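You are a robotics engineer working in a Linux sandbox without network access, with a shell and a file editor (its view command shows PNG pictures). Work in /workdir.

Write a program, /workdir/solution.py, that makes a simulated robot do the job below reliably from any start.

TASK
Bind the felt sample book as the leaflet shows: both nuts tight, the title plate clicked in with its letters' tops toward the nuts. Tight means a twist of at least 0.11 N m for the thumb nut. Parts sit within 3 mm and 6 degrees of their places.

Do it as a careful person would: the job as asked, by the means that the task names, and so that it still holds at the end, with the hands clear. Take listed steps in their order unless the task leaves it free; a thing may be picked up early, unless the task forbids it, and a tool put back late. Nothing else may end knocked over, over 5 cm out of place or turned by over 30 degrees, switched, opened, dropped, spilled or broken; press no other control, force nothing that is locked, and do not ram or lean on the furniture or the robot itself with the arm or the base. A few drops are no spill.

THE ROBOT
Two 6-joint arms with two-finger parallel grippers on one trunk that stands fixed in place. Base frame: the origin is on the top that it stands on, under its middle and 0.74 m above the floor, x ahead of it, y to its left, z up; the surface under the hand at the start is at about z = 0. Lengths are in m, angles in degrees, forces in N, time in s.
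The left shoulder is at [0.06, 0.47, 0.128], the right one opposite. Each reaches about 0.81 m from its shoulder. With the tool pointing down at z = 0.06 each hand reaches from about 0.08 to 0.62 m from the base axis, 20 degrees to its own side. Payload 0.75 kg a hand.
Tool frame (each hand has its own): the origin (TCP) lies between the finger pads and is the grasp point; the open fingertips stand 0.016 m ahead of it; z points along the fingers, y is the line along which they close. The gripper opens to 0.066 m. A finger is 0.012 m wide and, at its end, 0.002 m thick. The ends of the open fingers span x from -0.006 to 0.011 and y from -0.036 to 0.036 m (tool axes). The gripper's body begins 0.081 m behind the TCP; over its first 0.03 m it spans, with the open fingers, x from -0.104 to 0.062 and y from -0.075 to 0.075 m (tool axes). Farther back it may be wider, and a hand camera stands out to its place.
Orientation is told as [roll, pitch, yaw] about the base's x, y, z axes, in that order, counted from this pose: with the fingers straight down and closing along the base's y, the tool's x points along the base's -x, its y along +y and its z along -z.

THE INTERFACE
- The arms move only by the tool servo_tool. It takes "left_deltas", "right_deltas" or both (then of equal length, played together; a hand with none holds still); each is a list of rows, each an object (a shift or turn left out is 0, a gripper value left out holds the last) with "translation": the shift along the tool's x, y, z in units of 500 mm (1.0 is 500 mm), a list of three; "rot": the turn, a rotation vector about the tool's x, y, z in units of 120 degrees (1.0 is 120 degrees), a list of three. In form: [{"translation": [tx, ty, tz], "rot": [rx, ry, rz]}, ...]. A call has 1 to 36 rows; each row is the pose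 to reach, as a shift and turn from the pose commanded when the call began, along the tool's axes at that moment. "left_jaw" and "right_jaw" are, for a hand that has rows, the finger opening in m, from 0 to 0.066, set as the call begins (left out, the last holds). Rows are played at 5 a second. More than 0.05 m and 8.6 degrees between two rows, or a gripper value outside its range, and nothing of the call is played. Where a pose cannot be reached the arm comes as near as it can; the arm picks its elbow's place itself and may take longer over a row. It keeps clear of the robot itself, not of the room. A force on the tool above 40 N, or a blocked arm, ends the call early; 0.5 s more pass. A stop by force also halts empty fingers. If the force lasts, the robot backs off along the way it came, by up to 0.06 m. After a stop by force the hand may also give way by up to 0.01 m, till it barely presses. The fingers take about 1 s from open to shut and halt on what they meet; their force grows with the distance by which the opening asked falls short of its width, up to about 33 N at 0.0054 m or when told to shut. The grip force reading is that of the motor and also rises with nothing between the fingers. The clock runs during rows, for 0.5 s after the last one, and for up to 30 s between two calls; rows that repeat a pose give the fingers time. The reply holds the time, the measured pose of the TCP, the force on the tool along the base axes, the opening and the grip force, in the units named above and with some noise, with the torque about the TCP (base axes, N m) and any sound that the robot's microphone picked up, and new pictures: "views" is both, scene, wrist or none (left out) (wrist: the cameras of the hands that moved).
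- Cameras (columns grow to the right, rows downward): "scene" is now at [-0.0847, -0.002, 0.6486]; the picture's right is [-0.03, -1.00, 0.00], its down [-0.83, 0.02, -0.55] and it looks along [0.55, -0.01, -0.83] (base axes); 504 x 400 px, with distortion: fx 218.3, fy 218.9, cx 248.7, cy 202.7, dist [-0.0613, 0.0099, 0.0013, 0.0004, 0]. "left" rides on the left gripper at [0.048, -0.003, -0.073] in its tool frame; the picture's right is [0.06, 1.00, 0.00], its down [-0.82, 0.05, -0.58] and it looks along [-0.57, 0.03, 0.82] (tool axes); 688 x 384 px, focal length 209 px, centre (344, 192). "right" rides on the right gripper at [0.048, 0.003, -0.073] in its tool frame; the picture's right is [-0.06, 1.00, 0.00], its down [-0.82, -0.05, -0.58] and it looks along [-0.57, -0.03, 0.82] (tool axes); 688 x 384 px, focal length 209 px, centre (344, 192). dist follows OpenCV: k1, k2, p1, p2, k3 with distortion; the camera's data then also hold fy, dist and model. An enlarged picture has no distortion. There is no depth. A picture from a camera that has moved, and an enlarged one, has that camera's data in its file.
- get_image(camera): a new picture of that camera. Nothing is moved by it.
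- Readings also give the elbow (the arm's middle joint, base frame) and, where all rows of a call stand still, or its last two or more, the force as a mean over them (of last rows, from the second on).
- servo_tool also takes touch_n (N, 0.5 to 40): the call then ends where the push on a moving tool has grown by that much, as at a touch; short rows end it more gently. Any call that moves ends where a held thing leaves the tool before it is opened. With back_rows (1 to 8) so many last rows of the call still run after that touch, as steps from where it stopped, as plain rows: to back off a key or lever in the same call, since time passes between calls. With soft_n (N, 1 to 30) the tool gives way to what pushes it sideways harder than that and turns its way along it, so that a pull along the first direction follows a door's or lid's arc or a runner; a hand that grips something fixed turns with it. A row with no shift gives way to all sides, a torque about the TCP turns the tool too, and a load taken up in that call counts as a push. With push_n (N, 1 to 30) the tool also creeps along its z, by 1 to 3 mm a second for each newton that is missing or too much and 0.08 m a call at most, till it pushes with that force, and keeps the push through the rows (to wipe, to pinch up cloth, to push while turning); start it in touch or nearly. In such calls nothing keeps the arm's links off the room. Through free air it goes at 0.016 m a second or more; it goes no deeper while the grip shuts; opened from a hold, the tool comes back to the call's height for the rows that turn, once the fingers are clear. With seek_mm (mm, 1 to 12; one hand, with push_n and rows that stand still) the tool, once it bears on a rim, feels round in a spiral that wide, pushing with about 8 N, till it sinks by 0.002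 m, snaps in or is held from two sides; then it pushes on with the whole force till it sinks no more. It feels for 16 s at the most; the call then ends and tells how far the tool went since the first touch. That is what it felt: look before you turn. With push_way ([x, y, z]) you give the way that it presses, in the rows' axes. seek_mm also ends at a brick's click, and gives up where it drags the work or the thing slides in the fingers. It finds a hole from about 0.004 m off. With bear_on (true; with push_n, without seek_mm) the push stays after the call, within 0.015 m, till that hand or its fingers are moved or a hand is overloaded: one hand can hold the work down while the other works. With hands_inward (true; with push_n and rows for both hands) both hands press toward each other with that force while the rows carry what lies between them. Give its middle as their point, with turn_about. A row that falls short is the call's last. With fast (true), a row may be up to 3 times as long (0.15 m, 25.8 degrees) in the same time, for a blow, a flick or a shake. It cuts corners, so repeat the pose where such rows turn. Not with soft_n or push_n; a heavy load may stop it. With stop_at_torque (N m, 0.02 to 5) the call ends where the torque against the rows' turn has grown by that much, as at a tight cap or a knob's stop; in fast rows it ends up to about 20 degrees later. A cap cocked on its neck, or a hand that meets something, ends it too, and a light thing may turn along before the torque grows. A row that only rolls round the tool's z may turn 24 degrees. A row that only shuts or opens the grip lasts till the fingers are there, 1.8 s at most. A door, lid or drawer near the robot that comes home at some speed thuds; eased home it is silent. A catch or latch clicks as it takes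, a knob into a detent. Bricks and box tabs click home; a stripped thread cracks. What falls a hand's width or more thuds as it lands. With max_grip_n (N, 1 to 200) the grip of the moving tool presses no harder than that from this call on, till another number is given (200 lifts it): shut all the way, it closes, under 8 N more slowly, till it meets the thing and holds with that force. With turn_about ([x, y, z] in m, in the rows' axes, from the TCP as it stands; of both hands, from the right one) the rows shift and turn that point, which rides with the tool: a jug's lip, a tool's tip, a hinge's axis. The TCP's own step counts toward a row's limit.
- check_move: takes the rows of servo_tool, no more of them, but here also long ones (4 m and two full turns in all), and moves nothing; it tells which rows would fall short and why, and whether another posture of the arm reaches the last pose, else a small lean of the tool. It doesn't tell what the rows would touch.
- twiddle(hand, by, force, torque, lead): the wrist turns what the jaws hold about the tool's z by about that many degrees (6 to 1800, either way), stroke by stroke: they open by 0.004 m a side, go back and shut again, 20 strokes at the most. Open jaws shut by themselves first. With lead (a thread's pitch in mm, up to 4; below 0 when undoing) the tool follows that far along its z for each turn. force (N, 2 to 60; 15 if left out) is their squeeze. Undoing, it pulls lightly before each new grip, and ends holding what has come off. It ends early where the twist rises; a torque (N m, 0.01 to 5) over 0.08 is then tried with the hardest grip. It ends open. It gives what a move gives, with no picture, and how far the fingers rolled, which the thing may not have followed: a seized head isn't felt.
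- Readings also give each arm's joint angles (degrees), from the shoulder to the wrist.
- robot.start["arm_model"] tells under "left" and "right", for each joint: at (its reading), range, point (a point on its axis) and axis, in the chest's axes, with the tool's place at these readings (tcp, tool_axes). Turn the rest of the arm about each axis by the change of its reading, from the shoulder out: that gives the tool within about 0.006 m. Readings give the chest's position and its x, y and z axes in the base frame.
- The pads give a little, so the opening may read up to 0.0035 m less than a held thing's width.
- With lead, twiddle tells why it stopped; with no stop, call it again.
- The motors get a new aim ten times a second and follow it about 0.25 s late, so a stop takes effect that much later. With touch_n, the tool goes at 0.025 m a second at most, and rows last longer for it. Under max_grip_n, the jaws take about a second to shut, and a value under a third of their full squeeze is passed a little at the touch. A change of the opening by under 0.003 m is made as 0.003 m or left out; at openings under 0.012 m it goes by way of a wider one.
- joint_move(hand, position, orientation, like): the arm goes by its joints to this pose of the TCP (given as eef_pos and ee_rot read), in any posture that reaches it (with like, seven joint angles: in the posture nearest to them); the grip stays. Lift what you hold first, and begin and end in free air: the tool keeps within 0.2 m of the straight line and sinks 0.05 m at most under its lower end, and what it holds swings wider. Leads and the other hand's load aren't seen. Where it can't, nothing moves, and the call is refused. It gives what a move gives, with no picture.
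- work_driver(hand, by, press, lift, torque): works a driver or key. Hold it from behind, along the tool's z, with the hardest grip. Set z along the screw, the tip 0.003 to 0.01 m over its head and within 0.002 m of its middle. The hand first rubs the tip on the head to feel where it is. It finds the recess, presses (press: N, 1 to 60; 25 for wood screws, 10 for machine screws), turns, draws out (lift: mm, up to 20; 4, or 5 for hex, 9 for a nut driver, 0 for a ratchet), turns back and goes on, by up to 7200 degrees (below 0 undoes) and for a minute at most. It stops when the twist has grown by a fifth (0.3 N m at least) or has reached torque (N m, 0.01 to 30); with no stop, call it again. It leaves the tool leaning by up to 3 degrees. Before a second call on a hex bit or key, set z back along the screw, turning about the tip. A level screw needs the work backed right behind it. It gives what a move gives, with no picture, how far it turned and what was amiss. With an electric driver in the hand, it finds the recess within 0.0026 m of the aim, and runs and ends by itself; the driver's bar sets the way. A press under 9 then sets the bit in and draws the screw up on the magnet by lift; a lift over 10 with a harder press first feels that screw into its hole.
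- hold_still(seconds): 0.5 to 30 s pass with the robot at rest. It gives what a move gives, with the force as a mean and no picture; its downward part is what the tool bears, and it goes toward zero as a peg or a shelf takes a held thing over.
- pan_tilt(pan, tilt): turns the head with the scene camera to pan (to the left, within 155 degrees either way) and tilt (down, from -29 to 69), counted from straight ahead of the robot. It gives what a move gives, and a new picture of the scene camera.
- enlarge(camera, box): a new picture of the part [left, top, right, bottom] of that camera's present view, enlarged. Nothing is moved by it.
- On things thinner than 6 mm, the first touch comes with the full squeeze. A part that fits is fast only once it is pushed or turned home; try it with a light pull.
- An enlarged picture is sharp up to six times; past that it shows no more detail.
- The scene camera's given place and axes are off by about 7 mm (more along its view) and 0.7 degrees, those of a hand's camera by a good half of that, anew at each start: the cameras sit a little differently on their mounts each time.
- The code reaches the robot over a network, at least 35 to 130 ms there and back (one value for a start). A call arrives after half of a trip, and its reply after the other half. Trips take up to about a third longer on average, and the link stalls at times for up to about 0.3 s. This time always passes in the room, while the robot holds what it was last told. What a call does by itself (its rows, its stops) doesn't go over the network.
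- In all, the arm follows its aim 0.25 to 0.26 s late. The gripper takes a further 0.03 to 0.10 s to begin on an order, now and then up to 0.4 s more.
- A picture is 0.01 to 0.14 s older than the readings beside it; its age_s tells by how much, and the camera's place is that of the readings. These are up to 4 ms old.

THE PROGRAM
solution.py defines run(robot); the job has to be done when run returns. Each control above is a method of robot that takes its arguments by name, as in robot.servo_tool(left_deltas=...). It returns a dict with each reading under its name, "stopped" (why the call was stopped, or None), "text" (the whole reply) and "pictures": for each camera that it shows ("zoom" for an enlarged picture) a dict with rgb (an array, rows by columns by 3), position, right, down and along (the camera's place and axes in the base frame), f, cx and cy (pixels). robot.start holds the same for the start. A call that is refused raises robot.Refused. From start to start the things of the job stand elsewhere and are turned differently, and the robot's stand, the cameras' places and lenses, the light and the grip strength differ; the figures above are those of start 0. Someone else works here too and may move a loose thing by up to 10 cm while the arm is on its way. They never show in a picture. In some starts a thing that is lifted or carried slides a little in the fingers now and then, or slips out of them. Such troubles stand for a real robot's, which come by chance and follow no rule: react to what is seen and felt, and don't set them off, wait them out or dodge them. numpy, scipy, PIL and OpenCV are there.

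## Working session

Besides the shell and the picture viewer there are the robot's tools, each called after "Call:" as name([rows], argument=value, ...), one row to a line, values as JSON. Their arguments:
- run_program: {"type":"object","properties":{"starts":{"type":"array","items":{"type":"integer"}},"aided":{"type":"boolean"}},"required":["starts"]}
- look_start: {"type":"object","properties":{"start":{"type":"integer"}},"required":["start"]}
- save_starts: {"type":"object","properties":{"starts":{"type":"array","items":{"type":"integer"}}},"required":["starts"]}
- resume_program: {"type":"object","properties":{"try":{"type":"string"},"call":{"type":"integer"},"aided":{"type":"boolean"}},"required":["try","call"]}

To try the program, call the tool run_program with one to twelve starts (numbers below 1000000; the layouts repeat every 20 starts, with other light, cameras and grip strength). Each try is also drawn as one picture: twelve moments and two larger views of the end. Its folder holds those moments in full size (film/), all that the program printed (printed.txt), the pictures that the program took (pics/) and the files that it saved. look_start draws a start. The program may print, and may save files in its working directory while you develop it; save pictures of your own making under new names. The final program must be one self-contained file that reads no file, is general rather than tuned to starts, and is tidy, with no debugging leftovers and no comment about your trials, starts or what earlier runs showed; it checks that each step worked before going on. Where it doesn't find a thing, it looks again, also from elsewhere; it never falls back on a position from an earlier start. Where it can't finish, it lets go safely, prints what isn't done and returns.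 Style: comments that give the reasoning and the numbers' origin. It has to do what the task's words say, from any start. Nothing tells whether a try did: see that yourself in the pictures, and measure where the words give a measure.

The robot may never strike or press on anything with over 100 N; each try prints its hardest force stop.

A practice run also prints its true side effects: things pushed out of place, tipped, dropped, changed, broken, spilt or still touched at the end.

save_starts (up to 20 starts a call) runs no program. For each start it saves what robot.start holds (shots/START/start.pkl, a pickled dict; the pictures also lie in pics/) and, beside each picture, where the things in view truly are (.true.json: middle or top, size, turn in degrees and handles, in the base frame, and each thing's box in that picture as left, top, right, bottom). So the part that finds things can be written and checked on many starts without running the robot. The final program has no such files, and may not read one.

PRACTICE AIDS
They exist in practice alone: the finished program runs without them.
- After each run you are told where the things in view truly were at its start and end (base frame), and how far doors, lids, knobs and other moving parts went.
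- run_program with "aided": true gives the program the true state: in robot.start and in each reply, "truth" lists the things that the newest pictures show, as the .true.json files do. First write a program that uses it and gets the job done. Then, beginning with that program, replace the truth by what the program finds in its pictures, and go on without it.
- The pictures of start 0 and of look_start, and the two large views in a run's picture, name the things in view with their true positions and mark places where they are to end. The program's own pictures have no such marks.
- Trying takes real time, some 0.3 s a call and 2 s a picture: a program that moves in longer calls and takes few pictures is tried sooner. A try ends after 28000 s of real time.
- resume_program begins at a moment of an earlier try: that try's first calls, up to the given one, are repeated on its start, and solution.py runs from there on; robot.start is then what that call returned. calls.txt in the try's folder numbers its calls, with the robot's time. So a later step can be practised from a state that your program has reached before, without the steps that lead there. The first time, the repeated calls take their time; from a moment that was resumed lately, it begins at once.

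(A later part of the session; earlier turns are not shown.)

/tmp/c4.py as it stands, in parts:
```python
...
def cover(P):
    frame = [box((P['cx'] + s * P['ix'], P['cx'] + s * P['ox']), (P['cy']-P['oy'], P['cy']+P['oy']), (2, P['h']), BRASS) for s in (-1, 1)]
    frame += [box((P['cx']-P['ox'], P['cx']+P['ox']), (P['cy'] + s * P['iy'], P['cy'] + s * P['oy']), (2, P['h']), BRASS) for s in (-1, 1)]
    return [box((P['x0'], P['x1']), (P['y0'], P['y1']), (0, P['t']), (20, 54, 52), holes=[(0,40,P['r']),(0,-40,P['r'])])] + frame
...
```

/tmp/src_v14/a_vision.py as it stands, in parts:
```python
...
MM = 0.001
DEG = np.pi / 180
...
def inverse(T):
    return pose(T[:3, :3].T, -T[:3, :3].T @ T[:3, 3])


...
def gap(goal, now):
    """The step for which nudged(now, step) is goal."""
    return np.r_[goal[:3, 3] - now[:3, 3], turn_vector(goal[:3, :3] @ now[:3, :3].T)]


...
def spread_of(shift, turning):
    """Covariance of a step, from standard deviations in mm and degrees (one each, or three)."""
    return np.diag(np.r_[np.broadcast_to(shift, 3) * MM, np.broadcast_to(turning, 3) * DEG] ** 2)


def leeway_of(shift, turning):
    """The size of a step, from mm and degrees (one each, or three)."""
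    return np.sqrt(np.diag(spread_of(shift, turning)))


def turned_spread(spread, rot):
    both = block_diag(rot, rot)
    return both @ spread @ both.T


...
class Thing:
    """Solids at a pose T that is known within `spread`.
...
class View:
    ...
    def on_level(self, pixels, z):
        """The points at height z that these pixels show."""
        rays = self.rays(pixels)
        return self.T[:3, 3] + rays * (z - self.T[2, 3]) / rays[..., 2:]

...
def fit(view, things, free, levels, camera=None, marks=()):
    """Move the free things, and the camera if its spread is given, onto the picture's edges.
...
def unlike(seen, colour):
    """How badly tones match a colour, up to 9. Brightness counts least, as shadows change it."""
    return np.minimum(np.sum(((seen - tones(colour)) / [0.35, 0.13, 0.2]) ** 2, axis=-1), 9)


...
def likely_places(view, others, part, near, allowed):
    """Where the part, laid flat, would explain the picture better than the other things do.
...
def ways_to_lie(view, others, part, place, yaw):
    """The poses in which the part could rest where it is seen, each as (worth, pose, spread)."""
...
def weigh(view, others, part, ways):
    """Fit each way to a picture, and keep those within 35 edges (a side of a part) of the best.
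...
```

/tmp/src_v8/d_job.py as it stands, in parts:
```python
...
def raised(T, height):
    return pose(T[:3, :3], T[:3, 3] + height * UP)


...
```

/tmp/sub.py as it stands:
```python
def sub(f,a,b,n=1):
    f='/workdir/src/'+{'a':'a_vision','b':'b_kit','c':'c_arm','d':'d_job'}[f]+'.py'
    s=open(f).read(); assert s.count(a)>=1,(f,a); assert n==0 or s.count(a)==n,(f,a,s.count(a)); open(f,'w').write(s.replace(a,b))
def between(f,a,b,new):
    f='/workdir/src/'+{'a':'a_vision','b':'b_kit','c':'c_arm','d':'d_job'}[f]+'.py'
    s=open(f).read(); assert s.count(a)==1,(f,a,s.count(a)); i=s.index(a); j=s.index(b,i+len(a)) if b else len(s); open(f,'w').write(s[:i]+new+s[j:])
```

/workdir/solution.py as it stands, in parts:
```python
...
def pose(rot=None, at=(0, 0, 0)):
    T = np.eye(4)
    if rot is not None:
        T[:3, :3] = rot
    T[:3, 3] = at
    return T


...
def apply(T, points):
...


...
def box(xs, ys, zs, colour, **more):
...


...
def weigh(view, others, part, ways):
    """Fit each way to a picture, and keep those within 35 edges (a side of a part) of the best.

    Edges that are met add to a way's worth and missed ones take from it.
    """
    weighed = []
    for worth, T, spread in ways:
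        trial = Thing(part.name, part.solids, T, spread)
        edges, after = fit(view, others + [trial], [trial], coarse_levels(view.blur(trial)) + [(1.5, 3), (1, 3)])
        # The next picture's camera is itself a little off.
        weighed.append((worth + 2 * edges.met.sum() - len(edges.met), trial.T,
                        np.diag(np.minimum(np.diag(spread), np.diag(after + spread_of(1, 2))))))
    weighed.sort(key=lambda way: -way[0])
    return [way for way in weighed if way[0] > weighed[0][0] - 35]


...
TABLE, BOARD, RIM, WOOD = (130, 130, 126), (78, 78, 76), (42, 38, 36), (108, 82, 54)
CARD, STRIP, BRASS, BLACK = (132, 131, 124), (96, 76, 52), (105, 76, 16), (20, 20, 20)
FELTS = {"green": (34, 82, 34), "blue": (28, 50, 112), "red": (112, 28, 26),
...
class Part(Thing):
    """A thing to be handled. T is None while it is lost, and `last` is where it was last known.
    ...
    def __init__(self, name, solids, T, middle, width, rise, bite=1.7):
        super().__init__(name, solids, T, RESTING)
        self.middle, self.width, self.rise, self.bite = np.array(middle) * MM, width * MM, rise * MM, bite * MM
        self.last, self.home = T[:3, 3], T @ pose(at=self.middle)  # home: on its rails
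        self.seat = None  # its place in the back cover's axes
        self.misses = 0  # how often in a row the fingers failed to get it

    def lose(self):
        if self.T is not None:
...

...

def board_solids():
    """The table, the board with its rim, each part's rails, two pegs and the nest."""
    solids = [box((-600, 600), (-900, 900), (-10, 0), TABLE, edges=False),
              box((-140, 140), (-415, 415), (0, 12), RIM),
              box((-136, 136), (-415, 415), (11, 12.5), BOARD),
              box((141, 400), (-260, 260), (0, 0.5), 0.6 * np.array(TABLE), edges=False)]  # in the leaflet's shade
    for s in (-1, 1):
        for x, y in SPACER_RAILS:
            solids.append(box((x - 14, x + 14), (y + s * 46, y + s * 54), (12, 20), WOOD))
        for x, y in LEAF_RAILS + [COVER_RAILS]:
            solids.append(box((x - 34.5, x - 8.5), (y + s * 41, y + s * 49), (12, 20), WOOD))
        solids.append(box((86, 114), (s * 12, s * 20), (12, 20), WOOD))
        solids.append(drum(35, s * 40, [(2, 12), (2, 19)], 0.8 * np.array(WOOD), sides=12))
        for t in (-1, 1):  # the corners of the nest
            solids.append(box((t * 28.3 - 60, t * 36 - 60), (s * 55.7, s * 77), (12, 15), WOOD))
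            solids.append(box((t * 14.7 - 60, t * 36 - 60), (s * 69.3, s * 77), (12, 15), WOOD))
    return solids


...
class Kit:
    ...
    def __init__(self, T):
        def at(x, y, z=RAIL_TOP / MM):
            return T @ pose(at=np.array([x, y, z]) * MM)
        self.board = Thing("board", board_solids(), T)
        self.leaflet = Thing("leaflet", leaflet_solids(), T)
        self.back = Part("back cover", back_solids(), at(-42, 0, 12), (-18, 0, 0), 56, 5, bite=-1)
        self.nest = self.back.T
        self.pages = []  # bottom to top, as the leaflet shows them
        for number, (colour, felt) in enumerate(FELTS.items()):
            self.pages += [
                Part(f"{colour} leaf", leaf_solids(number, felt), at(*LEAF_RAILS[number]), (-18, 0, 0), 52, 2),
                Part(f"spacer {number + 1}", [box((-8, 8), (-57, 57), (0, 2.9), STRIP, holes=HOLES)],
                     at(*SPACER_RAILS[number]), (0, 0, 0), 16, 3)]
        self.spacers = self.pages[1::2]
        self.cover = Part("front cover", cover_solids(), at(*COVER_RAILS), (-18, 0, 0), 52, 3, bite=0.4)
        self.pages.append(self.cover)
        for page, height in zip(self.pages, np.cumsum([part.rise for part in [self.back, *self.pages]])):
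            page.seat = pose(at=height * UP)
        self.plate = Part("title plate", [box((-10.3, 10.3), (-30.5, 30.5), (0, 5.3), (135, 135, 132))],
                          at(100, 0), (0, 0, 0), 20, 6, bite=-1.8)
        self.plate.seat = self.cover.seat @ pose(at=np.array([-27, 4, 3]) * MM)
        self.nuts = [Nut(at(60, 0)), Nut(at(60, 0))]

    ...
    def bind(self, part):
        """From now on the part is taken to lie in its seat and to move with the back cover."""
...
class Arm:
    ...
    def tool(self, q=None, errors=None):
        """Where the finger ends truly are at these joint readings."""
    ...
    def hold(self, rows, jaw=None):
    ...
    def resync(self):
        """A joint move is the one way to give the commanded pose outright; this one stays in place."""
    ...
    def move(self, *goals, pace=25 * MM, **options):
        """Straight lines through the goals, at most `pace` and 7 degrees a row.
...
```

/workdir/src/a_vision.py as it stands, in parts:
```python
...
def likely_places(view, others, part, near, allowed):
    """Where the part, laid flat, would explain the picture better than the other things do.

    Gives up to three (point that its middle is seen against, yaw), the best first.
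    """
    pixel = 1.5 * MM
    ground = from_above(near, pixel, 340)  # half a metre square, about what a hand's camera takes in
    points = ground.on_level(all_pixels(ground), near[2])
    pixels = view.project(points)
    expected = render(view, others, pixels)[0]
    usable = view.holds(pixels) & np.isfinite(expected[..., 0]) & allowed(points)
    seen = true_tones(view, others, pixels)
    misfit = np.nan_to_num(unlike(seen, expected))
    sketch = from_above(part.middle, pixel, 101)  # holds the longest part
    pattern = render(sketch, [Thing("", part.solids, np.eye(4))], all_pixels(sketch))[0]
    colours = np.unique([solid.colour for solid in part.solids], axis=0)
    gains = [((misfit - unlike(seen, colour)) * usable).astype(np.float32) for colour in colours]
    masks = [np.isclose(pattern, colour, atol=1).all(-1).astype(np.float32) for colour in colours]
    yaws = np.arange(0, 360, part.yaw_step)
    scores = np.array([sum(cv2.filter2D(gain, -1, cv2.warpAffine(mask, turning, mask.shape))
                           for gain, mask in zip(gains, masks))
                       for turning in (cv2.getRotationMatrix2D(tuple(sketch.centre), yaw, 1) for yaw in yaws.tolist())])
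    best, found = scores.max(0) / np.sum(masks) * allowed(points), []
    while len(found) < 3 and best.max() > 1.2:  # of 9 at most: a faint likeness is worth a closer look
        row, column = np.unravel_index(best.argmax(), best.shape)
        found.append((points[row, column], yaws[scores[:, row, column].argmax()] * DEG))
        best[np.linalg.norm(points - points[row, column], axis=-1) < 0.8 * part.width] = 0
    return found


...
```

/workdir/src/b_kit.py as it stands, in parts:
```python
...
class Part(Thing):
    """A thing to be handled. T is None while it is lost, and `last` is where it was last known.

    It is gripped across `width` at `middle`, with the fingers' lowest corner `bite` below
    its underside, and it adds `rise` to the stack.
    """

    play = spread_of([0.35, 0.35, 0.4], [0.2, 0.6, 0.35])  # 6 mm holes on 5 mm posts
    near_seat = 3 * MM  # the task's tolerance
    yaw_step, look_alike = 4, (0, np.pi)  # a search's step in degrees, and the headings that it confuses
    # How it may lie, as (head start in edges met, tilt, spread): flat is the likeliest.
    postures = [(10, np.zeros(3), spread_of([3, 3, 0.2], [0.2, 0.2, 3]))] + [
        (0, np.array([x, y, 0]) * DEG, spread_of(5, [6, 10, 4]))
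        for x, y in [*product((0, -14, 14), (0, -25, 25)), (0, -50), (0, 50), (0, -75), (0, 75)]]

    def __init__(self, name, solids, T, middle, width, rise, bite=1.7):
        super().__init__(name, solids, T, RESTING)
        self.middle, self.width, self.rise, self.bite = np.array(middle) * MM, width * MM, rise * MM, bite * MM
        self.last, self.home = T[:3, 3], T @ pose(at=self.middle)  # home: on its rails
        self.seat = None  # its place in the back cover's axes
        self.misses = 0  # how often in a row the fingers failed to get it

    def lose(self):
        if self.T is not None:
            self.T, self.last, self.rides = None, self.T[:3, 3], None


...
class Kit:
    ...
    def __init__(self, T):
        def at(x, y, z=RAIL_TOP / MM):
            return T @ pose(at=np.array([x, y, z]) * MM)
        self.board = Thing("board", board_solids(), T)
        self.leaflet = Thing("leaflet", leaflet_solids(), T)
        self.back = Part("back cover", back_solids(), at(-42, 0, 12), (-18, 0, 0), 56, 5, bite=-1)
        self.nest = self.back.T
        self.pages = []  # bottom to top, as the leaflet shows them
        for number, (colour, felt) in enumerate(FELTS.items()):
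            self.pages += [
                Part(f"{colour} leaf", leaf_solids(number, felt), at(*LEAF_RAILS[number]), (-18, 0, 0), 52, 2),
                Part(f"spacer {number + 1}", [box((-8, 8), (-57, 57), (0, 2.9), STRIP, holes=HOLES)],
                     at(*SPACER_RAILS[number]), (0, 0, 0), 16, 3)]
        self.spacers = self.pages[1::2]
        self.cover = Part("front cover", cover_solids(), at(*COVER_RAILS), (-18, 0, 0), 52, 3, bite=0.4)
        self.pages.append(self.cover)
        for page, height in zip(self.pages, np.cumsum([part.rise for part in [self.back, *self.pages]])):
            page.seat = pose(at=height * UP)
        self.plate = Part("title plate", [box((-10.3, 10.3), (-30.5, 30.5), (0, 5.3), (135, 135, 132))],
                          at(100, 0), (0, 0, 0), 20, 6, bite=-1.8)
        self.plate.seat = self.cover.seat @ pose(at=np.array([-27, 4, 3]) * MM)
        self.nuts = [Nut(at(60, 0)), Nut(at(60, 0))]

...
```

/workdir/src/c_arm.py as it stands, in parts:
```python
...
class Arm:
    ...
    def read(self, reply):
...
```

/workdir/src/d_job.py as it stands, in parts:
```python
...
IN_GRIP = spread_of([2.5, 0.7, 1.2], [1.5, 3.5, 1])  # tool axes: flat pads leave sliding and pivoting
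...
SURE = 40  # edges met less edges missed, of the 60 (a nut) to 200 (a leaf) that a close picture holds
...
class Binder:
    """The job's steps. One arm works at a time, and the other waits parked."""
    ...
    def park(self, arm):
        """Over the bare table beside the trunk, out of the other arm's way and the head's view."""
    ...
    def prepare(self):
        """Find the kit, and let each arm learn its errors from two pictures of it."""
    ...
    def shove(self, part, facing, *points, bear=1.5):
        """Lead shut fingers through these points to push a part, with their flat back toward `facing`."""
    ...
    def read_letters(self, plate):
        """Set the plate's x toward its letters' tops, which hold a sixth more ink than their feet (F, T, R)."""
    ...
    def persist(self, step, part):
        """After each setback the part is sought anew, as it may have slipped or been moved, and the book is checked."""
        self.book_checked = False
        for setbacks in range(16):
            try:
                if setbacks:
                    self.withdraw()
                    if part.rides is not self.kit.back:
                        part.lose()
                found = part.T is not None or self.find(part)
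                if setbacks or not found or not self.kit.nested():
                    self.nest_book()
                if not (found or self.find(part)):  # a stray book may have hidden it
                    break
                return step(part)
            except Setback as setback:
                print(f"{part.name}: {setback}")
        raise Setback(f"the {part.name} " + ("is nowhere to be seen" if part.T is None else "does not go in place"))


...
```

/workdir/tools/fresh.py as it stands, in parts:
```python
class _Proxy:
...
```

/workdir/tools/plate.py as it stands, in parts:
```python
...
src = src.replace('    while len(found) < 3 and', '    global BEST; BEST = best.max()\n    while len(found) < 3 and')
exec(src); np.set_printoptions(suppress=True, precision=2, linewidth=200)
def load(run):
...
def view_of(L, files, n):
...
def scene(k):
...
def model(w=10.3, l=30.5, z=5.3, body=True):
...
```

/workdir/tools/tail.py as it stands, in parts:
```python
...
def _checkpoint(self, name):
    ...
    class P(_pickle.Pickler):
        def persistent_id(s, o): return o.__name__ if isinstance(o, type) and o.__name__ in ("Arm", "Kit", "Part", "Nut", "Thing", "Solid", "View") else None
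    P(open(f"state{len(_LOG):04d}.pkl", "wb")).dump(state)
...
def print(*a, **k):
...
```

```bash
cd /workdir && cat > /tmp/e.py <<'EOF'
exec(open('/tmp/sub.py').read())
sub('a', '''    gains = [((misfit - unlike(seen, colour)) * usable).astype(np.float32) for colour in colours]
''', '''    inked = np.min([unlike(seen, ink) for ink in part.inks], axis=0, initial=9)  # its print may show anywhere on it
    gains = [((misfit - np.minimum(unlike(seen, colour), inked)) * usable).astype(np.float32) for colour in colours]
''')
sub('b', '''    yaw_step, look_alike = 4, (0, np.pi)  # a search's step in degrees, and the headings that it confuses
''', '''    yaw_step, look_alike = 4, (0, np.pi)  # a search's step in degrees, and the headings that it confuses
    inks = ()  # the colours of what is printed on it
''')
sub('b', '''        self.plate.seat = self.cover.seat''', '''        self.plate.inks = [np.array([25.0, 39, 39])]
        self.plate.seat = self.cover.seat''')
EOF
python /tmp/e.py; cat > /tmp/p1.py <<'EOF'
exec(open('/workdir/tools/plate.py').read())
L, files = load('074_start249')
for n in (6, 7, 8, 9, 10, 11, 12, 13, 15, 16, 17, 18):
    v, k = view_of(L, files, n); kit, others = scene(k); p = kit.plate
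    pl = likely_places(v, others, p, np.array([0.484, 0.006, 0.02]), kit.within)
    print(n, k['side'], '%.2f' % BEST, [(a / MM, int(y / DEG)) for a, y in pl])
for w in (0, 10.3, 9.8):
  for first in (10, 18, 39):
    ways = []
    for n in range(first, first + 3):
        v, k = view_of(L, files, n); kit, others = scene(k); p = kit.plate; p.solids = model(w, w + 20.2)
        ways = weigh(v, others, p, ways)
        if not ways or ways[0][0] < SURE:
            places = likely_places(v, others, p, np.array([0.484, 0.006, 0.02]), kit.within)
            ways = weigh(v, others, p, ways_to_lie(v, others, p, *places[0]))
        print(w, n, [(int(a), int(np.arccos(T[2, 2]) / DEG)) for a, T, _ in ways[:10]], (inverse(kit.board.T) @ ways[0][1])[:3, 3] / MM)
EOF
python /tmp/p1.py
```

```text
6 right 1.38 [(array([483.25,   3.75,  20.  ]), 4)]
7 right 1.21 [(array([483.25,   3.75,  20.  ]), 4)]
8 right 1.66 [(array([274.75,   0.75,  20.  ]), 0), (array([274.75,  18.75,  20.  ]), 0), (array([274.75, -15.75,  20.  ]), 0)]
9 left 5.22 [(array([294.25, -38.25,  20.  ]), 0), (array([280.75, -29.25,  20.  ]), 136), (array([283.75, -71.25,  20.  ]), 132)]
10 left 2.76 [(array([483.25,   6.75,  20.  ]), 4), (array([484.75,  -9.75,  20.  ]), 184), (array([481.75,  23.25,  20.  ]), 188)]
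11 left 2.32 [(array([483.25,   6.75,  20.  ]), 4)]
12 left 2.39 [(array([481.75,   5.25,  20.  ]), 4), (array([487.75,  20.25,  20.  ]), 340), (array([489.25,  -9.75,  20.  ]), 24)]
13 left 3.35 [(array([483.25,   5.25,  20.  ]), 4), (array([481.75,  21.75,  20.  ]), 188), (array([484.75, -11.25,  20.  ]), 184)]
15 left 1.64 [(array([484.75,   5.25,  20.  ]), 4)]
16 right 1.27 [(array([484.75,   3.75,  20.  ]), 4)]
17 left 5.28 [(array([294.25, -36.75,  20.  ]), 0), (array([279.25, -30.75,  20.  ]), 144), (array([285.25, -71.25,  20.  ]), 312)]
18 left 2.70 [(array([483.25,   6.75,  20.  ]), 4), (array([484.75,  -9.75,  20.  ]), 184), (array([481.75,  23.25,  20.  ]), 188)]
0 10 [(59, 25), (57, 20), (56, 19), (56, 21), (56, 21), (56, 23), (54, 23), (53, 25), (53, 25), (52, 22)] [122.6    9.66  21.99]
0 11 [(107, 20), (106, 18), (103, 18), (102, 18), (102, 19), (102, 20), (101, 20), (101, 19), (97, 20), (97, 21)] [122.18  10.38  20.37]
0 12 [(162, 15), (159, 15), (158, 15), (157, 15), (155, 16), (154, 16), (154, 16), (149, 16), (147, 16), (146, 17)] [126.48   5.13  15.24]
0 18 [(57, 20), (56, 3), (56, 24), (55, 21), (54, 20), (54, 21), (54, 24), (53, 24), (52, 23), (51, 25)] [126.12   5.22  15.32]
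0 19 [(106, 18), (105, 19), (101, 20), (101, 19), (101, 20), (101, 20), (100, 18), (100, 20), (99, 20), (99, 19)] [125.99   5.16  15.58]
0 20 [(160, 15), (158, 16), (158, 16), (155, 15), (154, 16), (151, 16), (149, 16), (148, 16), (147, 16), (144, 16)] [125.93   5.03  15.61]
0 39 [(58, 19), (57, 19), (57, 19), (56, 20), (56, 24), (55, 25), (54, 25), (54, 4), (54, 25), (54, 24)] [126.43   5.22  14.66]
0 40 [(105, 18), (105, 18), (104, 17), (103, 20), (102, 21), (101, 19), (100, 20), (99, 19), (98, 20), (96, 21)] [126.28   5.02  15.18]
0 41 [(161, 16), (161, 15), (159, 15), (154, 17), (154, 16), (151, 16), (148, 16), (146, 16), (146, 17), (138, 17)] [126.22   5.12  15.43]
10.3 10 [(120, 1), (120, 1), (120, 1), (119, 1), (119, 1), (119, 1), (118, 1), (118, 1), (118, 1), (118, 1)] [128.16   4.17  10.04]
10.3 11 [(224, 0), (224, 0), (224, 0), (224, 0), (223, 0), (223, 0), (223, 0), (222, 0), (221, 0), (221, 0)] [128.8    3.16  10.11]
10.3 12 [(325, 0), (325, 0), (324, 0), (324, 0), (324, 0), (324, 0), (323, 0), (323, 0), (323, 0), (322, 0)] [129.78   5.92  10.71]
10.3 18 [(120, 0), (118, 1), (118, 1), (118, 1), (118, 1), (118, 1), (118, 1), (118, 3), (117, 1), (117, 1)] [127.21   4.97  11.67]
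10.3 19 [(225, 0), (222, 0), (222, 0), (221, 0), (221, 0), (221, 0), (221, 0), (221, 0), (221, 0), (220, 0)] [127.62   4.47  11.51]
10.3 20 [(325, 0), (321, 0), (320, 0), (320, 0), (319, 0), (319, 0), (319, 0), (318, 0), (318, 0), (318, 0)] [128.59   5.89  11.49]
10.3 39 [(132, 0), (131, 0), (122, 0), (122, 0), (121, 0), (121, 0), (121, 1), (121, 1), (121, 0), (120, 0)] [127.22   4.98  11.65]
10.3 40 [(238, 0), (234, 0), (225, 0), (225, 0), (225, 0), (225, 0), (225, 0), (225, 0), (224, 0), (223, 0)] [127.66   4.45  11.48]
10.3 41 [(337, 0), (335, 0), (330, 0), (330, 0), (329, 0), (329, 0), (329, 0), (329, 0), (328, 0), (327, 0)] [128.53   5.78  11.54]
9.8 10 [(57, 20), (57, 20), (57, 24), (56, 19), (56, 21), (53, 25), (51, 22), (51, 25), (51, 23), (51, 24)] [126.34   5.12  14.98]
9.8 11 [(106, 18), (105, 18), (105, 18), (103, 20), (102, 19), (102, 19), (99, 19), (98, 20), (97, 21), (95, 21)] [126.29   5.05  15.2 ]
9.8 12 [(162, 15), (161, 15), (161, 15), (159, 15), (153, 16), (150, 16), (150, 16), (149, 16), (142, 16), (141, 16)] [126.21   5.1   15.42]
9.8 18 [(58, 3), (57, 20), (56, 20), (56, 20), (56, 21), (55, 6), (55, 24), (55, 6), (54, 24), (53, 71)] [127.91   4.92  10.43]
9.8 19 [(106, 18), (106, 18), (105, 18), (103, 19), (103, 20), (102, 20), (100, 19), (98, 21), (98, 21), (95, 21)] [126.02   5.15  15.53]
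9.8 20 [(163, 16), (159, 16), (157, 16), (157, 16), (155, 16), (147, 16), (146, 16), (145, 17), (144, 16), (140, 17)] [125.54   4.95  15.88]
9.8 39 [(57, 24), (55, 20), (55, 24), (54, 20), (54, 20), (54, 25), (54, 25), (52, 21), (52, 25), (51, 25)] [122.72   9.2   21.7 ]
9.8 40 [(106, 18), (102, 19), (100, 20), (100, 18), (100, 21), (100, 19), (98, 18), (97, 20), (95, 21), (94, 21)] [125.56   5.69  16.08]
9.8 41 [(160, 16), (156, 16), (153, 16), (152, 16), (150, 16), (148, 17), (146, 17), (143, 17), (143, 17), (142, 17)] [125.4    5.01  16.  ]
```

```bash
cd /workdir && cat > /tmp/e.py <<'EOF'
exec(open('/tmp/sub.py').read())
sub('a', '''    inked = np.min([unlike(seen, ink) for ink in part.inks], axis=0, initial=9)  # its print may show anywhere on it
    gains = [((misfit - np.minimum(unlike(seen, colour), inked)) * usable).astype(np.float32) for colour in colours]
''', '''    gains = [((misfit - unlike(seen, colour)) * usable).astype(np.float32) for colour in colours]
''')
sub('a', '''best.max() > 1.2:  # of 9 at most: a faint likeness is worth a closer look''', '''best.max() > part.likeness:''')
sub('b', '''    inks = ()  # the colours of what is printed on it
''', '''    likeness = 1.2  # of 9 at most: in a search, even a faint one is worth a closer look
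''')
sub('b', '''        self.plate.inks = [np.array([25.0, 39, 39])]
''', '''        self.plate.likeness = 0.5  # white on the grey board scores only about 1
''')
EOF
python /tmp/e.py; sed -i "s/^exec(src);/src = src.replace('DEG))\\\\n        best\[', 'DEG)); SC.append(best.max())\\\\n        best['); SC = []\nexec(src);/" tools/plate.py; cat > /tmp/p1.py <<'EOF'
exec(open('/workdir/tools/plate.py').read())
L, files = load('074_start249')
for n in list(range(6, 24)) + list(range(len(L['looks']) - 50, len(L['looks']))):
    v, k = view_of(L, files, n); kit, others = scene(k); p = kit.plate; SC.clear()
    near = np.r_[v.on_level(v.centre - [0, 60], 0.02)]
    pl = likely_places(v, others, p, near, kit.within)
    print(n, k['side'][0], int(v.f), (near[:2] / MM).astype(int), [(*(a[:2] / MM).astype(int).tolist(), round(float(s), 2)) for (a, y), s in zip(pl, SC)])
EOF
python /tmp/p1.py; grep -n "badly" -B8 -A25 runs/074_start249/trace.txt | cut -c1-170
```

```text
6 r 208 [475  19] [(483, 3, 0.93)]
7 r 208 [491  20] [(483, 3, 0.68)]
8 r 208 [373  19] []
9 l 208 [486  83] [(484, 6, 1.77), (485, -9, 0.91), (280, -8, 0.78)]
10 l 432 [512 -23] [(483, 5, 1.29)]
11 l 625 [426  80] [(483, 6, 0.69)]
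12 l 625 [394   8] [(482, 4, 1.0)]
13 l 625 [510 -19] [(484, 5, 1.38)]
14 l 208 [477  40] [(483, 6, 1.91), (485, -9, 1.55), (485, -26, 1.27)]
15 l 208 [504 -15] [(484, 5, 1.11), (250, -267, 0.84)]
16 r 208 [490  21] [(483, 3, 0.78)]
17 l 208 [488  80] [(484, 6, 1.71), (484, -10, 0.85), (279, -7, 0.81)]
18 l 437 [514 -23] [(484, 5, 1.0)]
19 l 625 [425  77] [(483, 6, 0.88)]
20 l 623 [395   5] [(481, 4, 0.61)]
21 r 345 [317  23] []
22 l 625 [509 -19] [(483, 6, 1.13)]
23 l 208 [507 -19] [(483, 5, 1.09), (252, -273, 0.81), (252, -257, 0.65)]
117 l 208 [493   3] []
118 l 208 [508 -15] [(485, 4, 1.3), (254, -263, 0.65)]
119 l 438 [514 -19] [(484, 5, 1.19)]
120 r 208 [490  17] [(485, 3, 0.63)]
121 l 208 [485  85] [(484, 5, 1.91), (486, -10, 1.01), (483, 22, 0.75)]
122 r 208 [493 -85] []
123 r 208 [372  17] []
124 l 208 [370  81] [(483, 4, 1.37)]
125 r 208 [378 -86] []
126 l 208 [482 187] []
127 r 208 [ 496 -191] []
128 l 208 [371 183] [(484, 5, 1.64), (486, -11, 0.93)]
129 r 208 [258  13] []
130 r 208 [ 386 -188] [(484, 3, 0.55)]
131 l 208 [257  73] [(282, -31, 0.52)]
132 r 208 [265 -84] []
133 l 208 [483 296] [(422, 46, 0.75), (433, 59, 0.72), (416, 61, 0.71)]
134 r 208 [ 500 -298] []
135 l 208 [258 175] [(484, 6, 1.37), (286, -62, 1.36), (283, -45, 1.27)]
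136 r 344 [297 -38] []
137 r 208 [ 268 -187] [(483, 2, 1.62), (482, 18, 0.7), (485, -14, 0.7)]
138 l 208 [372 288] []
139 r 208 [ 390 -294] []
140 l 208 [263 276] []
141 r 208 [ 278 -290] [(530, -254, 0.75)]
142 r 353 [317  25] []
143 l 208 [504 -14] [(485, 4, 1.27), (249, -263, 0.87), (249, -247, 0.51)]
144 l 435 [513 -23] [(484, 6, 0.87)]
145 r 208 [488  19] [(485, 3, 0.69)]
146 l 208 [485  86] [(484, 5, 1.87), (486, -10, 0.92), (483, 22, 0.68)]
147 r 208 [495 -86] []
148 r 208 [378  18] []
149 l 208 [370  79] [(483, 5, 1.45), (485, -10, 0.58)]
150 r 208 [378 -87] []
151 l 208 [482 186] []
152 r 208 [ 494 -189] []
153 l 208 [373 181] [(484, 6, 1.79), (485, -10, 1.08), (499, -19, 0.53)]
154 r 208 [258  15] [(511, 224, 0.5)]
155 r 208 [ 381 -193] [(483, 2, 0.52)]
156 l 208 [259  71] []
157 r 208 [263 -86] []
158 l 208 [484 291] [(426, 42, 0.65), (413, 51, 0.63), (434, 57, 0.62)]
159 r 208 [ 501 -293] []
160 l 208 [260 173] [(483, 5, 1.54), (282, -30, 1.38), (283, -46, 1.32)]
161 r 350 [296 -41] []
162 r 208 [ 270 -189] [(483, 1, 1.67), (481, 18, 0.86), (484, -14, 0.76)]
163 l 208 [369 287] []
164 r 208 [ 389 -294] []
165 l 208 [263 279] []
166 r 208 [ 279 -290] [(534, -255, 0.78), (517, -255, 0.54)]
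203-  ways [(105, 17), (104, 20), (104, 18), (103, 19), (102, 20), (102, 21), (102, 18), (102, 18)] [486.07   3.26  12.62]
204-  look 114 call 382 left blur 2.8 met 0.78 of 245 back cover:0/0 thumb nut:0/0 thumb nut:0/0
205-  ways [(159, 15), (158, 15), (155, 15), (154, 16), (154, 15), (153, 16), (149, 16), (146, 16)] [483.16   4.36  16.01]
206-  look 115 call 385 right blur 1.5 met 0.73 of 625 back cover:16/67 thumb nut:39/55 thumb nut:12/88
207-  look 116 call 388 left blur 2.7 met 0.91 of 343 back cover:0/0 thumb nut:0/0 thumb nut:0/0
208-  ink 0.4152884 0.7552325
209-  look 117 call 390 left blur 1.0 met 0.96 of 93 back cover:0/0 thumb nut:0/0 thumb nut:0/0
210-  shoved title plate -28 15 [481.26   4.19  22.68] [495.31   5.31  17.55] [509.18   6.35  17.55] [-2.34  0.26 -6.01] [-1.0, -0.1, -1.5]
211:title plate: it lay badly and has been moved
212-  look 118 call 401 left blur 0.9 met 0.85 of 220 back cover:0/2 thumb nut:0/0 thumb nut:19/21
213-  candidate [484.81   5.15  20.  ]
214-  look 119 call 403 left blur 1.6 met 0.76 of 292 back cover:0/0 thumb nut:0/0 thumb nut:0/0
215-  look 120 call 406 right blur 0.9 met 0.91 of 280 back cover:1/1 thumb nut:39/39 thumb nut:0/0
216-  look 121 call 409 left blur 0.9 met 0.80 of 353 back cover:1/8 thumb nut:23/33 thumb nut:19/38
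217-  candidate [485.59   5.1   20.  ]
218-  look 122 call 412 right blur 0.8 met 0.89 of 291 back cover:1/1 thumb nut:40/50 thumb nut:0/0
219-  look 123 call 414 right blur 0.8 met 0.98 of 490 back cover:3/3 thumb nut:22/28 thumb nut:52/52
220-  look 124 call 417 left blur 0.8 met 0.94 of 416 back cover:0/0 thumb nut:14/20 thumb nut:0/0
221-  candidate [485.13   5.22  20.  ]
222-  look 125 call 420 right blur 0.8 met 0.95 of 459 back cover:17/21 thumb nut:0/0 thumb nut:20/24
223-  look 126 call 423 left blur 0.9 met 0.91 of 338 back cover:4/7 thumb nut:39/47 thumb nut:5/16
224-  look 127 call 426 right blur 0.9 met 0.89 of 289 back cover:3/13 thumb nut:0/0 thumb nut:20/33
225-  look 128 call 429 left blur 1.0 met 0.95 of 370 back cover:0/1 thumb nut:0/0 thumb nut:0/0
226-  candidate [484.01   6.18  20.  ]
227-  look 129 call 432 right blur 1.0 met 0.95 of 538 back cover:20/28 thumb nut:13/21 thumb nut:23/33
228-  look 130 call 434 right blur 1.1 met 0.94 of 362 back cover:0/7 thumb nut:0/0 thumb nut:0/0
229-  look 131 call 437 left blur 0.9 met 0.97 of 480 back cover:11/11 thumb nut:10/17 thumb nut:6/10
230-  look 132 call 440 right blur 0.9 met 0.96 of 441 back cover:19/21 thumb nut:9/16 thumb nut:17/20
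231-  look 133 call 443 left blur 1.0 met 0.99 of 177 back cover:0/0 thumb nut:0/0 thumb nut:0/0
232-  look 134 call 446 right blur 1.1 met 0.99 of 140 back cover:0/0 thumb nut:0/0 thumb nut:0/0
233-  look 135 call 449 left blur 1.0 met 0.95 of 387 back cover:5/5 thumb nut:14/17 thumb nut:5/7
234-  candidate [483.55   6.3   20.  ]
235-  candidate [282.55 -56.7   20.  ]
236-  look 136 call 452 right blur 1.6 met 0.88 of 489 back cover:44/59 thumb nut:0/0 thumb nut:58/75
```

```bash
cd /workdir && cat > /tmp/p2.py <<'EOF'
exec(open('/workdir/tools/plate.py').read())
for run in [r[5:] for r in sorted(glob.glob('runs/062_*'))]:
    L, files = load(run)
    t = open(f'runs/{run}/trace.txt').read().split('\n')
    n0 = [int(t[i - 1].split()[1]) for i, l in enumerate(t) if l.startswith('  ink')][0]
    for n in range(n0, len(L['looks'])):
        v, k = view_of(L, files, n); kit, others = scene(k); T = k['things'].get('title plate')
        if T is None: continue
        for p in kit.pages + kit.nuts: p.T = k['things'].get(p.name, p.T) if p is kit.cover else p.T
        out = []
        for w in (0, 10.3):
            th = Thing('p', model(w), T, turned_spread(IN_GRIP, k['tool'][:3, :3]) if k['held'] else spread_of([1, 1, 0.15], [0.1, 0.1, 1]))
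            e, _ = fit(v, others + [th], [th], [(1, 4), (1, 2)])
            out.append((th.T, e.met.sum(), len(e.met)))
        print(run[-3:], n - n0, k['side'][0], 'held' if k['held'] else '    ', f'{out[0][1]}/{out[0][2]} -> {out[1][1]}/{out[1][2]}', gap(out[1][0], out[0][0]) / leeway_of(1, 1))
EOF
python /tmp/p2.py
```

```text
220 0 r      60/77 -> 121/206 [ 0.01  0.03 -0.03 -0.01  0.   -0.01]
220 1 r      32/37 -> 70/81 [-0.    0.64 -0.08 -0.05  0.    0.04]
220 2 r held 49/50 -> 95/100 [-0.01  0.01 -0.   -0.03  0.12  0.01]
220 3 r held 48/49 -> 90/96 [-0.01 -0.    0.02 -0.06  0.14  0.01]
220 4 r held 61/62 -> 128/129 [ 0.01  0.02 -0.01 -0.08 -0.18  0.  ]
220 5 r held 58/62 -> 99/126 [ 0.02  0.05 -0.05 -0.01 -0.23 -0.01]
220 6 r      39/61 -> 90/122 [ 0.02 -0.21  0.07  0.03  0.   -0.04]
220 7 r      66/71 -> 141/152 [ 0.    0.    0.01 -0.01 -0.   -0.01]
221 0 l      64/71 -> 128/205 [ 0.01 -0.02 -0.02  0.01 -0.    0.01]
221 1 r      33/40 -> 77/91 [ 0.01  0.31 -0.08 -0.03  0.   -0.04]
221 2 r held 45/45 -> 87/95 [ 0.01  0.01  0.01 -0.07 -0.13 -0.02]
221 3 r held 62/63 -> 114/123 [ 0.02  0.   -0.   -0.04 -0.4   0.02]
221 4 r held 62/65 -> 103/126 [ 0.01  0.01 -0.01  0.01 -0.14  0.  ]
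221 5 r      46/66 -> 88/127 [-0.    0.03  0.03 -0.    0.   -0.01]
221 6 r      57/70 -> 137/164 [ 0.    0.06 -0.03 -0.02 -0.    0.01]
222 0 r      64/70 -> 128/206 [ 0.    0.01 -0.02 -0.01 -0.   -0.01]
222 1 r      29/38 -> 66/89 [-0.02  0.38 -0.08 -0.04  0.   -0.04]
222 2 r held 43/48 -> 77/95 [-0.01 -0.01  0.02 -0.06  0.    0.02]
222 3 r held 63/64 -> 116/126 [ 0.01  0.01 -0.   -0.05 -0.12  0.  ]
222 4 r held 55/58 -> 106/119 [-0.    0.08 -0.02 -0.09 -0.11  0.03]
222 5 r      31/65 -> 62/119 [-0.03 -2.37 -0.04 -0.01  0.    0.05]
222 6 r      26/54 -> 61/116 [ 0.03 -0.26  0.01 -0.    0.   -0.09]
222 7 r      55/69 -> 119/151 [ 0.    0.05 -0.01 -0.02 -0.   -0.02]
223 0 l      63/69 -> 177/202 [ 0.14 -0.18 -0.18  0.01  0.09  0.04]
223 1 r      28/35 -> 64/80 [ 0.01 -0.46 -0.02  0.    0.   -0.03]
223 2 r held 49/51 -> 99/105 [ 0.04  0.   -0.   -0.02 -0.22 -0.05]
223 3 r held 58/66 -> 102/118 [ 0.03  0.04  0.08 -0.24 -0.59 -0.02]
223 4 r      38/47 -> 86/104 [-0.01  0.17 -0.   -0.03 -0.    0.02]
223 5 r      68/69 -> 141/150 [-0.   -0.01  0.01 -0.    0.    0.  ]
224 0 l      63/67 -> 148/219 [-0.09  0.17  0.18 -0.07 -0.   -0.04]
224 1 l      34/38 -> 69/90 [-0.01 -0.11 -0.05  0.01  0.   -0.03]
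224 2 l held 67/72 -> 135/146 [ 0.01 -0.01 -0.    0.06 -0.15 -0.01]
224 3 l held 62/71 -> 127/143 [ 0.02 -0.05 -0.01  0.16 -0.26  0.01]
224 4 l held 40/63 -> 98/131 [ 0.01 -0.13 -0.06  0.09  0.09  0.05]
224 5 l      65/77 -> 128/146 [ 0.01  1.39 -0.02  0.   -0.    0.  ]
224 6 l      85/85 -> 173/173 [ 0.   -0.1  -0.07  0.02  0.    0.02]
225 0 r      64/71 -> 131/207 [ 0.04  0.06 -0.07 -0.01  0.01 -0.03]
225 1 r      44/44 -> 89/90 [ 0.    0.38 -0.08 -0.03  0.   -0.03]
225 2 r held 38/46 -> 70/92 [ 0.01  0.    0.01 -0.07 -0.15  0.01]
225 3 r held 57/64 -> 109/125 [ 0.02  0.02 -0.01 -0.03 -0.23 -0.  ]
225 4 r held 59/61 -> 103/119 [-0.   -0.   -0.01  0.02  0.07 -0.01]
225 5 r      48/63 -> 98/127 [ 0.01  0.    0.03 -0.01 -0.   -0.01]
225 6 r      75/75 -> 163/163 [ 0.01  0.11 -0.08 -0.02  0.   -0.02]
226 0 r      60/78 -> 136/208 [-0.06 -0.11  0.1   0.04 -0.    0.01]
226 1 r      33/37 -> 70/79 [ 0.03  0.64 -0.07 -0.03  0.    0.07]
226 2 r held 61/62 -> 122/123 [-0.02 -0.    0.06 -0.17  0.25 -0.  ]
226 3 r held 68/70 -> 141/143 [-0.01  0.01  0.03 -0.12  0.09 -0.01]
226 4 r held 55/66 -> 120/128 [-0.01  0.04 -0.2   0.39  0.25 -0.08]
226 5 r      48/72 -> 95/143 [-0.    0.04  0.   -0.02  0.    0.  ]
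226 6 r      62/70 -> 133/151 [ 0.    0.03 -0.03 -0.    0.    0.01]
227 0 r      65/71 -> 132/210 [ 0.05  0.06 -0.07 -0.01  0.02 -0.02]
227 1 r      41/41 -> 93/93 [ 0.    0.38 -0.07 -0.04 -0.    0.01]
227 2 r held 43/46 -> 78/89 [ 0.01  0.04 -0.03 -0.   -0.34  0.05]
227 3 r held 62/67 -> 120/130 [ 0.02  0.01  0.   -0.03 -0.31  0.01]
227 4 r held 61/65 -> 105/128 [-0.01 -0.04  0.05 -0.1   0.15 -0.04]
227 5 r      54/66 -> 110/127 [-0.01 -0.18  0.08  0.02 -0.   -0.  ]
227 6 r      74/78 -> 154/162 [ 0.    0.02 -0.02 -0.    0.    0.01]
228 0 r      61/68 -> 124/198 [ 0.03  0.02 -0.04  0.01  0.02 -0.02]
228 1 r      31/38 -> 70/81 [-0.    0.32 -0.07 -0.03  0.    0.05]
228 2 r held 48/48 -> 96/98 [ 0.02  0.01 -0.01 -0.01 -0.2  -0.01]
228 3 r held 64/64 -> 127/128 [-0.03 -0.04  0.07 -0.11  0.33  0.  ]
228 4 r held 53/61 -> 104/123 [-0.01  0.    0.   -0.01  0.1  -0.02]
228 5 r      56/64 -> 110/126 [-0.    0.14 -0.01 -0.03  0.   -0.01]
228 6 r      60/70 -> 131/153 [ 0.    0.17 -0.08 -0.04 -0.    0.01]
229 0 r      58/70 -> 124/206 [-0.01 -0.01  0.    0.01 -0.   -0.  ]
229 1 r      40/43 -> 94/98 [-0.    0.34 -0.07 -0.04 -0.    0.08]
229 2 r held 49/49 -> 90/97 [ 0.02  0.02  0.   -0.08 -0.46  0.02]
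229 3 r held 63/64 -> 125/129 [ 0.01  0.02 -0.02 -0.02 -0.23  0.03]
229 4 r held 58/62 -> 112/122 [ 0.02  0.07  0.04 -0.23 -0.58  0.08]
229 5 r      50/61 -> 103/124 [ 0.01 -0.03  0.03  0.    0.   -0.02]
229 6 r      69/73 -> 156/164 [ 0.01  0.15 -0.09 -0.03  0.   -0.02]
230 0 l      68/70 -> 213/221 [ 0.07 -0.16 -0.19  0.1  -0.02  0.15]
230 1 l      41/49 -> 86/103 [-0.01 -0.25 -0.07  0.03 -0.    0.  ]
230 2 l held 56/70 -> 120/142 [ 0.04 -0.06 -0.02  0.02 -0.55  0.01]
230 3 l held 53/59 -> 105/115 [ 0.01 -0.09  0.02  0.23 -0.06  0.  ]
230 4 l      78/78 -> 155/155 [-0.01 -0.22 -0.08  0.03  0.    0.03]
230 5 l      76/76 -> 174/174 [-0.   -0.18 -0.13  0.04 -0.   -0.  ]
231 0 l      61/78 -> 141/213 [-0.06  0.1   0.1  -0.05  0.   -0.04]
231 1 l      27/37 -> 63/81 [-0.01 -0.64 -0.08  0.03 -0.    0.02]
231 2 l held 62/64 -> 119/132 [ 0.02 -0.   -0.    0.03 -0.29 -0.  ]
231 3 l held 70/73 -> 140/146 [ 0.01 -0.02  0.    0.1  -0.11 -0.01]
231 4 l held 54/64 -> 113/127 [ 0.02 -0.08  0.13  0.51 -0.08 -0.04]
231 5 l      67/67 -> 131/148 [ 0.02  1.53 -0.06  0.01  0.    0.02]
231 6 l      64/65 -> 128/145 [ 0.02  1.57 -0.06  0.01 -0.   -0.01]
231 7 l      74/74 -> 155/160 [ 0.    0.02 -0.04 -0.01  0.    0.01]
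```

```bash
cd /workdir && cat > /tmp/e.py <<'EOF'
exec(open('/tmp/sub.py').read())
sub('a', '''        trial = Thing(part.name, part.solids, T, spread)
''', '''        trial = Thing(part.name, part.solids + part.creases, T, spread)
''')
sub('b', '''        self.misses = 0  # how often in a row the fingers failed to get it
''', '''        self.misses = 0  # how often in a row the fingers failed to get it
        self.creases = []  # solids whose edges are too soft to measure by, but tell how it lies
''')
sub('b', '''        self.plate = Part("title plate", [box((-10.3, 10.3), (-30.5, 30.5), (0, 5.3), (135, 135, 132))],
                          at(100, 0), (0, 0, 0), 20, 6, bite=-1.8)
        self.plate.likeness = 0.5  # white on the grey board scores only about 1
''', '''        self.plate = Plate(at(100, 0))
''')
sub('b', '''def board_solids():''', '''class Plate(Part):
    """The title plate. Its sides are as grey as the board, so that only its white face stands out there."""

    likeness = 0.5  # it scores about 1

    def __init__(self, T):
        body, face = (box((-10.3, 10.3), (-30.5, 30.5), zs, WHITE) for zs in ((0, 5.3), (5.3, 5.32)))
        super().__init__("title plate", [body], T, (0, 0, 0), 20, 6, bite=-1.8)
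        self.creases = [face]


def board_solids():''')
sub('b', '''CARD, STRIP, BRASS, BLACK = (132, 131, 124), (96, 76, 52), (105, 76, 16), (20, 20, 20)''',
 '''CARD, STRIP, BRASS, BLACK, WHITE = (132, 131, 124), (96, 76, 52), (105, 76, 16), (20, 20, 20), (135, 135, 132)''')
EOF
python /tmp/e.py; sed -i 's/("Arm", "Kit", "Part", "Nut"/("Arm", "Kit", "Part", "Plate", "Nut"/' tools/tail.py
cat > /tmp/x.py <<'EOF'
exec(open('/workdir/tools/fresh.py').read().split('def _snap')[0])
def _run(robot):
    b = Binder(_Proxy(robot, _pickle.load(open('/workdir/shots/249/start.pkl', 'rb'))))
    for a in b.arms:
        a.read(robot.start); a.resync()
    a = b.arms[1]; a.hold(2, jaw=0.034); a.move(raised(a.tool(), 0.06))
    _find_kit = b.find_kit
    def find_kit():
        kit = _find_kit()
        for p in kit.pages: kit.bind(p)
        for n, y in zip(kit.nuts, (40, -40)):
            n.seat = pose(at=np.array([0, y, 33]) * MM); kit.bind(n)
        return kit
    b.find_kit = find_kit
    b.find, real = (lambda p: True), b.find
    b.prepare()
    del b.find_kit, b.find; b.checkpoint("prepared")
    p = b.kit.plate
    b.read_letters(p)
    edge = apply(p.T, [-0.013, 0, 0.001]); way = p.T[:3, 0]
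    b.shove(p, way, edge, edge + way * 0.028)
    print("TRUTH", [t for t in robot.get_image(camera=b.working.side).get("truth", []) if "plate" in str(t)])
    b.checkpoint("shoved")
    p.lose()
    b.persist(b.add_plate, p)
    b.park(b.working)
EOF
sed -i 's/for setbacks in range(16)/for setbacks in range(16)/' src/d_job.py; ./build.sh /tmp/x.py; sed -i 's/for setbacks in range(16)/for setbacks in range(5)/' solution.py
```

```text
(no output)
```

Call:
resume_program(try="071_start249", call=909, aided=true)

```text
start 249: the program ran to its end; ended at 1589 s after 229 calls; force stops 0; side effects: none; picture: runs/075_start249/film.png
truly, at the start (base frame, m): green sample leaf middle [0.275, 0.164, 0.022], turned -90.0 degrees; spacer strip middle [0.275, 0.325, 0.022], turned -90.0 degrees; blue sample leaf middle [0.455, -0.186, 0.022], turned -90.0 degrees; spacer strip middle [0.365, 0.325, 0.022], turned -90.0 degrees; red sample leaf middle [0.455, 0.164, 0.022], turned -90.0 degrees; spacer strip middle [0.455, 0.325, 0.022], turned -90.0 degrees; yellow sample leaf middle [0.275, -0.186, 0.022], turned -90.0 degrees; spacer strip middle [0.275, -0.345, 0.022], turned -90.0 degrees; pink sample leaf middle [0.365, 0.164, 0.022], turned -90.0 degrees; spacer strip middle [0.365, -0.345, 0.022], turned -90.0 degrees; front cover middle [0.365, -0.181, 0.023], turned -90.0 degrees; thumb nut middle [0.5, -0.034, 0.019], turned 167.0 degrees; thumb nut middle [0.432, -0.089, 0.019], turned -44.0 degrees; title plate middle [0.465, -0.01, 0.023], turned -90.0 degrees; back cover middle [0.305, -0.01, 0.033], turned -90.0 degrees; sample book kit board middle [0.365, -0.01, 0.01], turned -90.0 degrees
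truly, at the end (base frame, m): green sample leaf middle [0.304, -0.011, 0.019], turned -90.0 degrees; spacer strip middle [0.323, -0.009, 0.02], turned -90.0 degrees; blue sample leaf middle [0.305, -0.011, 0.024], turned -90.0 degrees; spacer strip middle [0.322, -0.011, 0.025], turned -90.0 degrees; red sample leaf middle [0.304, -0.011, 0.029], turned -90.0 degrees; spacer strip middle [0.322, -0.009, 0.03], turned -90.0 degrees; yellow sample leaf middle [0.304, -0.012, 0.034], turned -90.0 degrees; spacer strip middle [0.322, -0.01, 0.035], turned -90.0 degrees; pink sample leaf middle [0.304, -0.011, 0.039], turned -90.0 degrees; spacer strip middle [0.323, -0.01, 0.04], turned 90.0 degrees; front cover middle [0.305, -0.007, 0.044], turned -90.0 degrees; thumb nut middle [0.323, -0.05, 0.051], turned 163.0 degrees; thumb nut middle [0.323, 0.03, 0.051], turned -121.0 degrees; title plate middle [0.456, -0.187, 0.015], turned -90.0 degrees; back cover middle [0.305, -0.01, 0.033], turned -90.0 degrees; sample book kit board middle [0.365, -0.01, 0.01], turned -90.0 degrees
TRUTH [{'name': 'title plate', 'centre': [0.492, -0.006, 0.015], 'size': [0.06, 0.02, 0.006], 'yaw': -85.0, 'tilt': 0, 'foot_top_z': [0.012, 0.018]}]
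title plate: it lay badly and has been moved
Traceback (most recent call last):
  File "solution.py", line 1995, in run
    _run(_Logged(robot))
    ~~~~^^^^^^^^^^^^^^^^
  File "solution.py", line 2049, in _run
    b.persist(b.add_plate, p)
    ~~~~~~~~~^^^^^^^^^^^^^^^^
  File "solution.py", line 1911, in persist
    raise Setback(f"the {part.name} " + ("is nowhere to be seen" if part.T is None else "does not go in place"))
<run_path>.Setback: the title plate is nowhere to be seen

real 248 cpu 61
```

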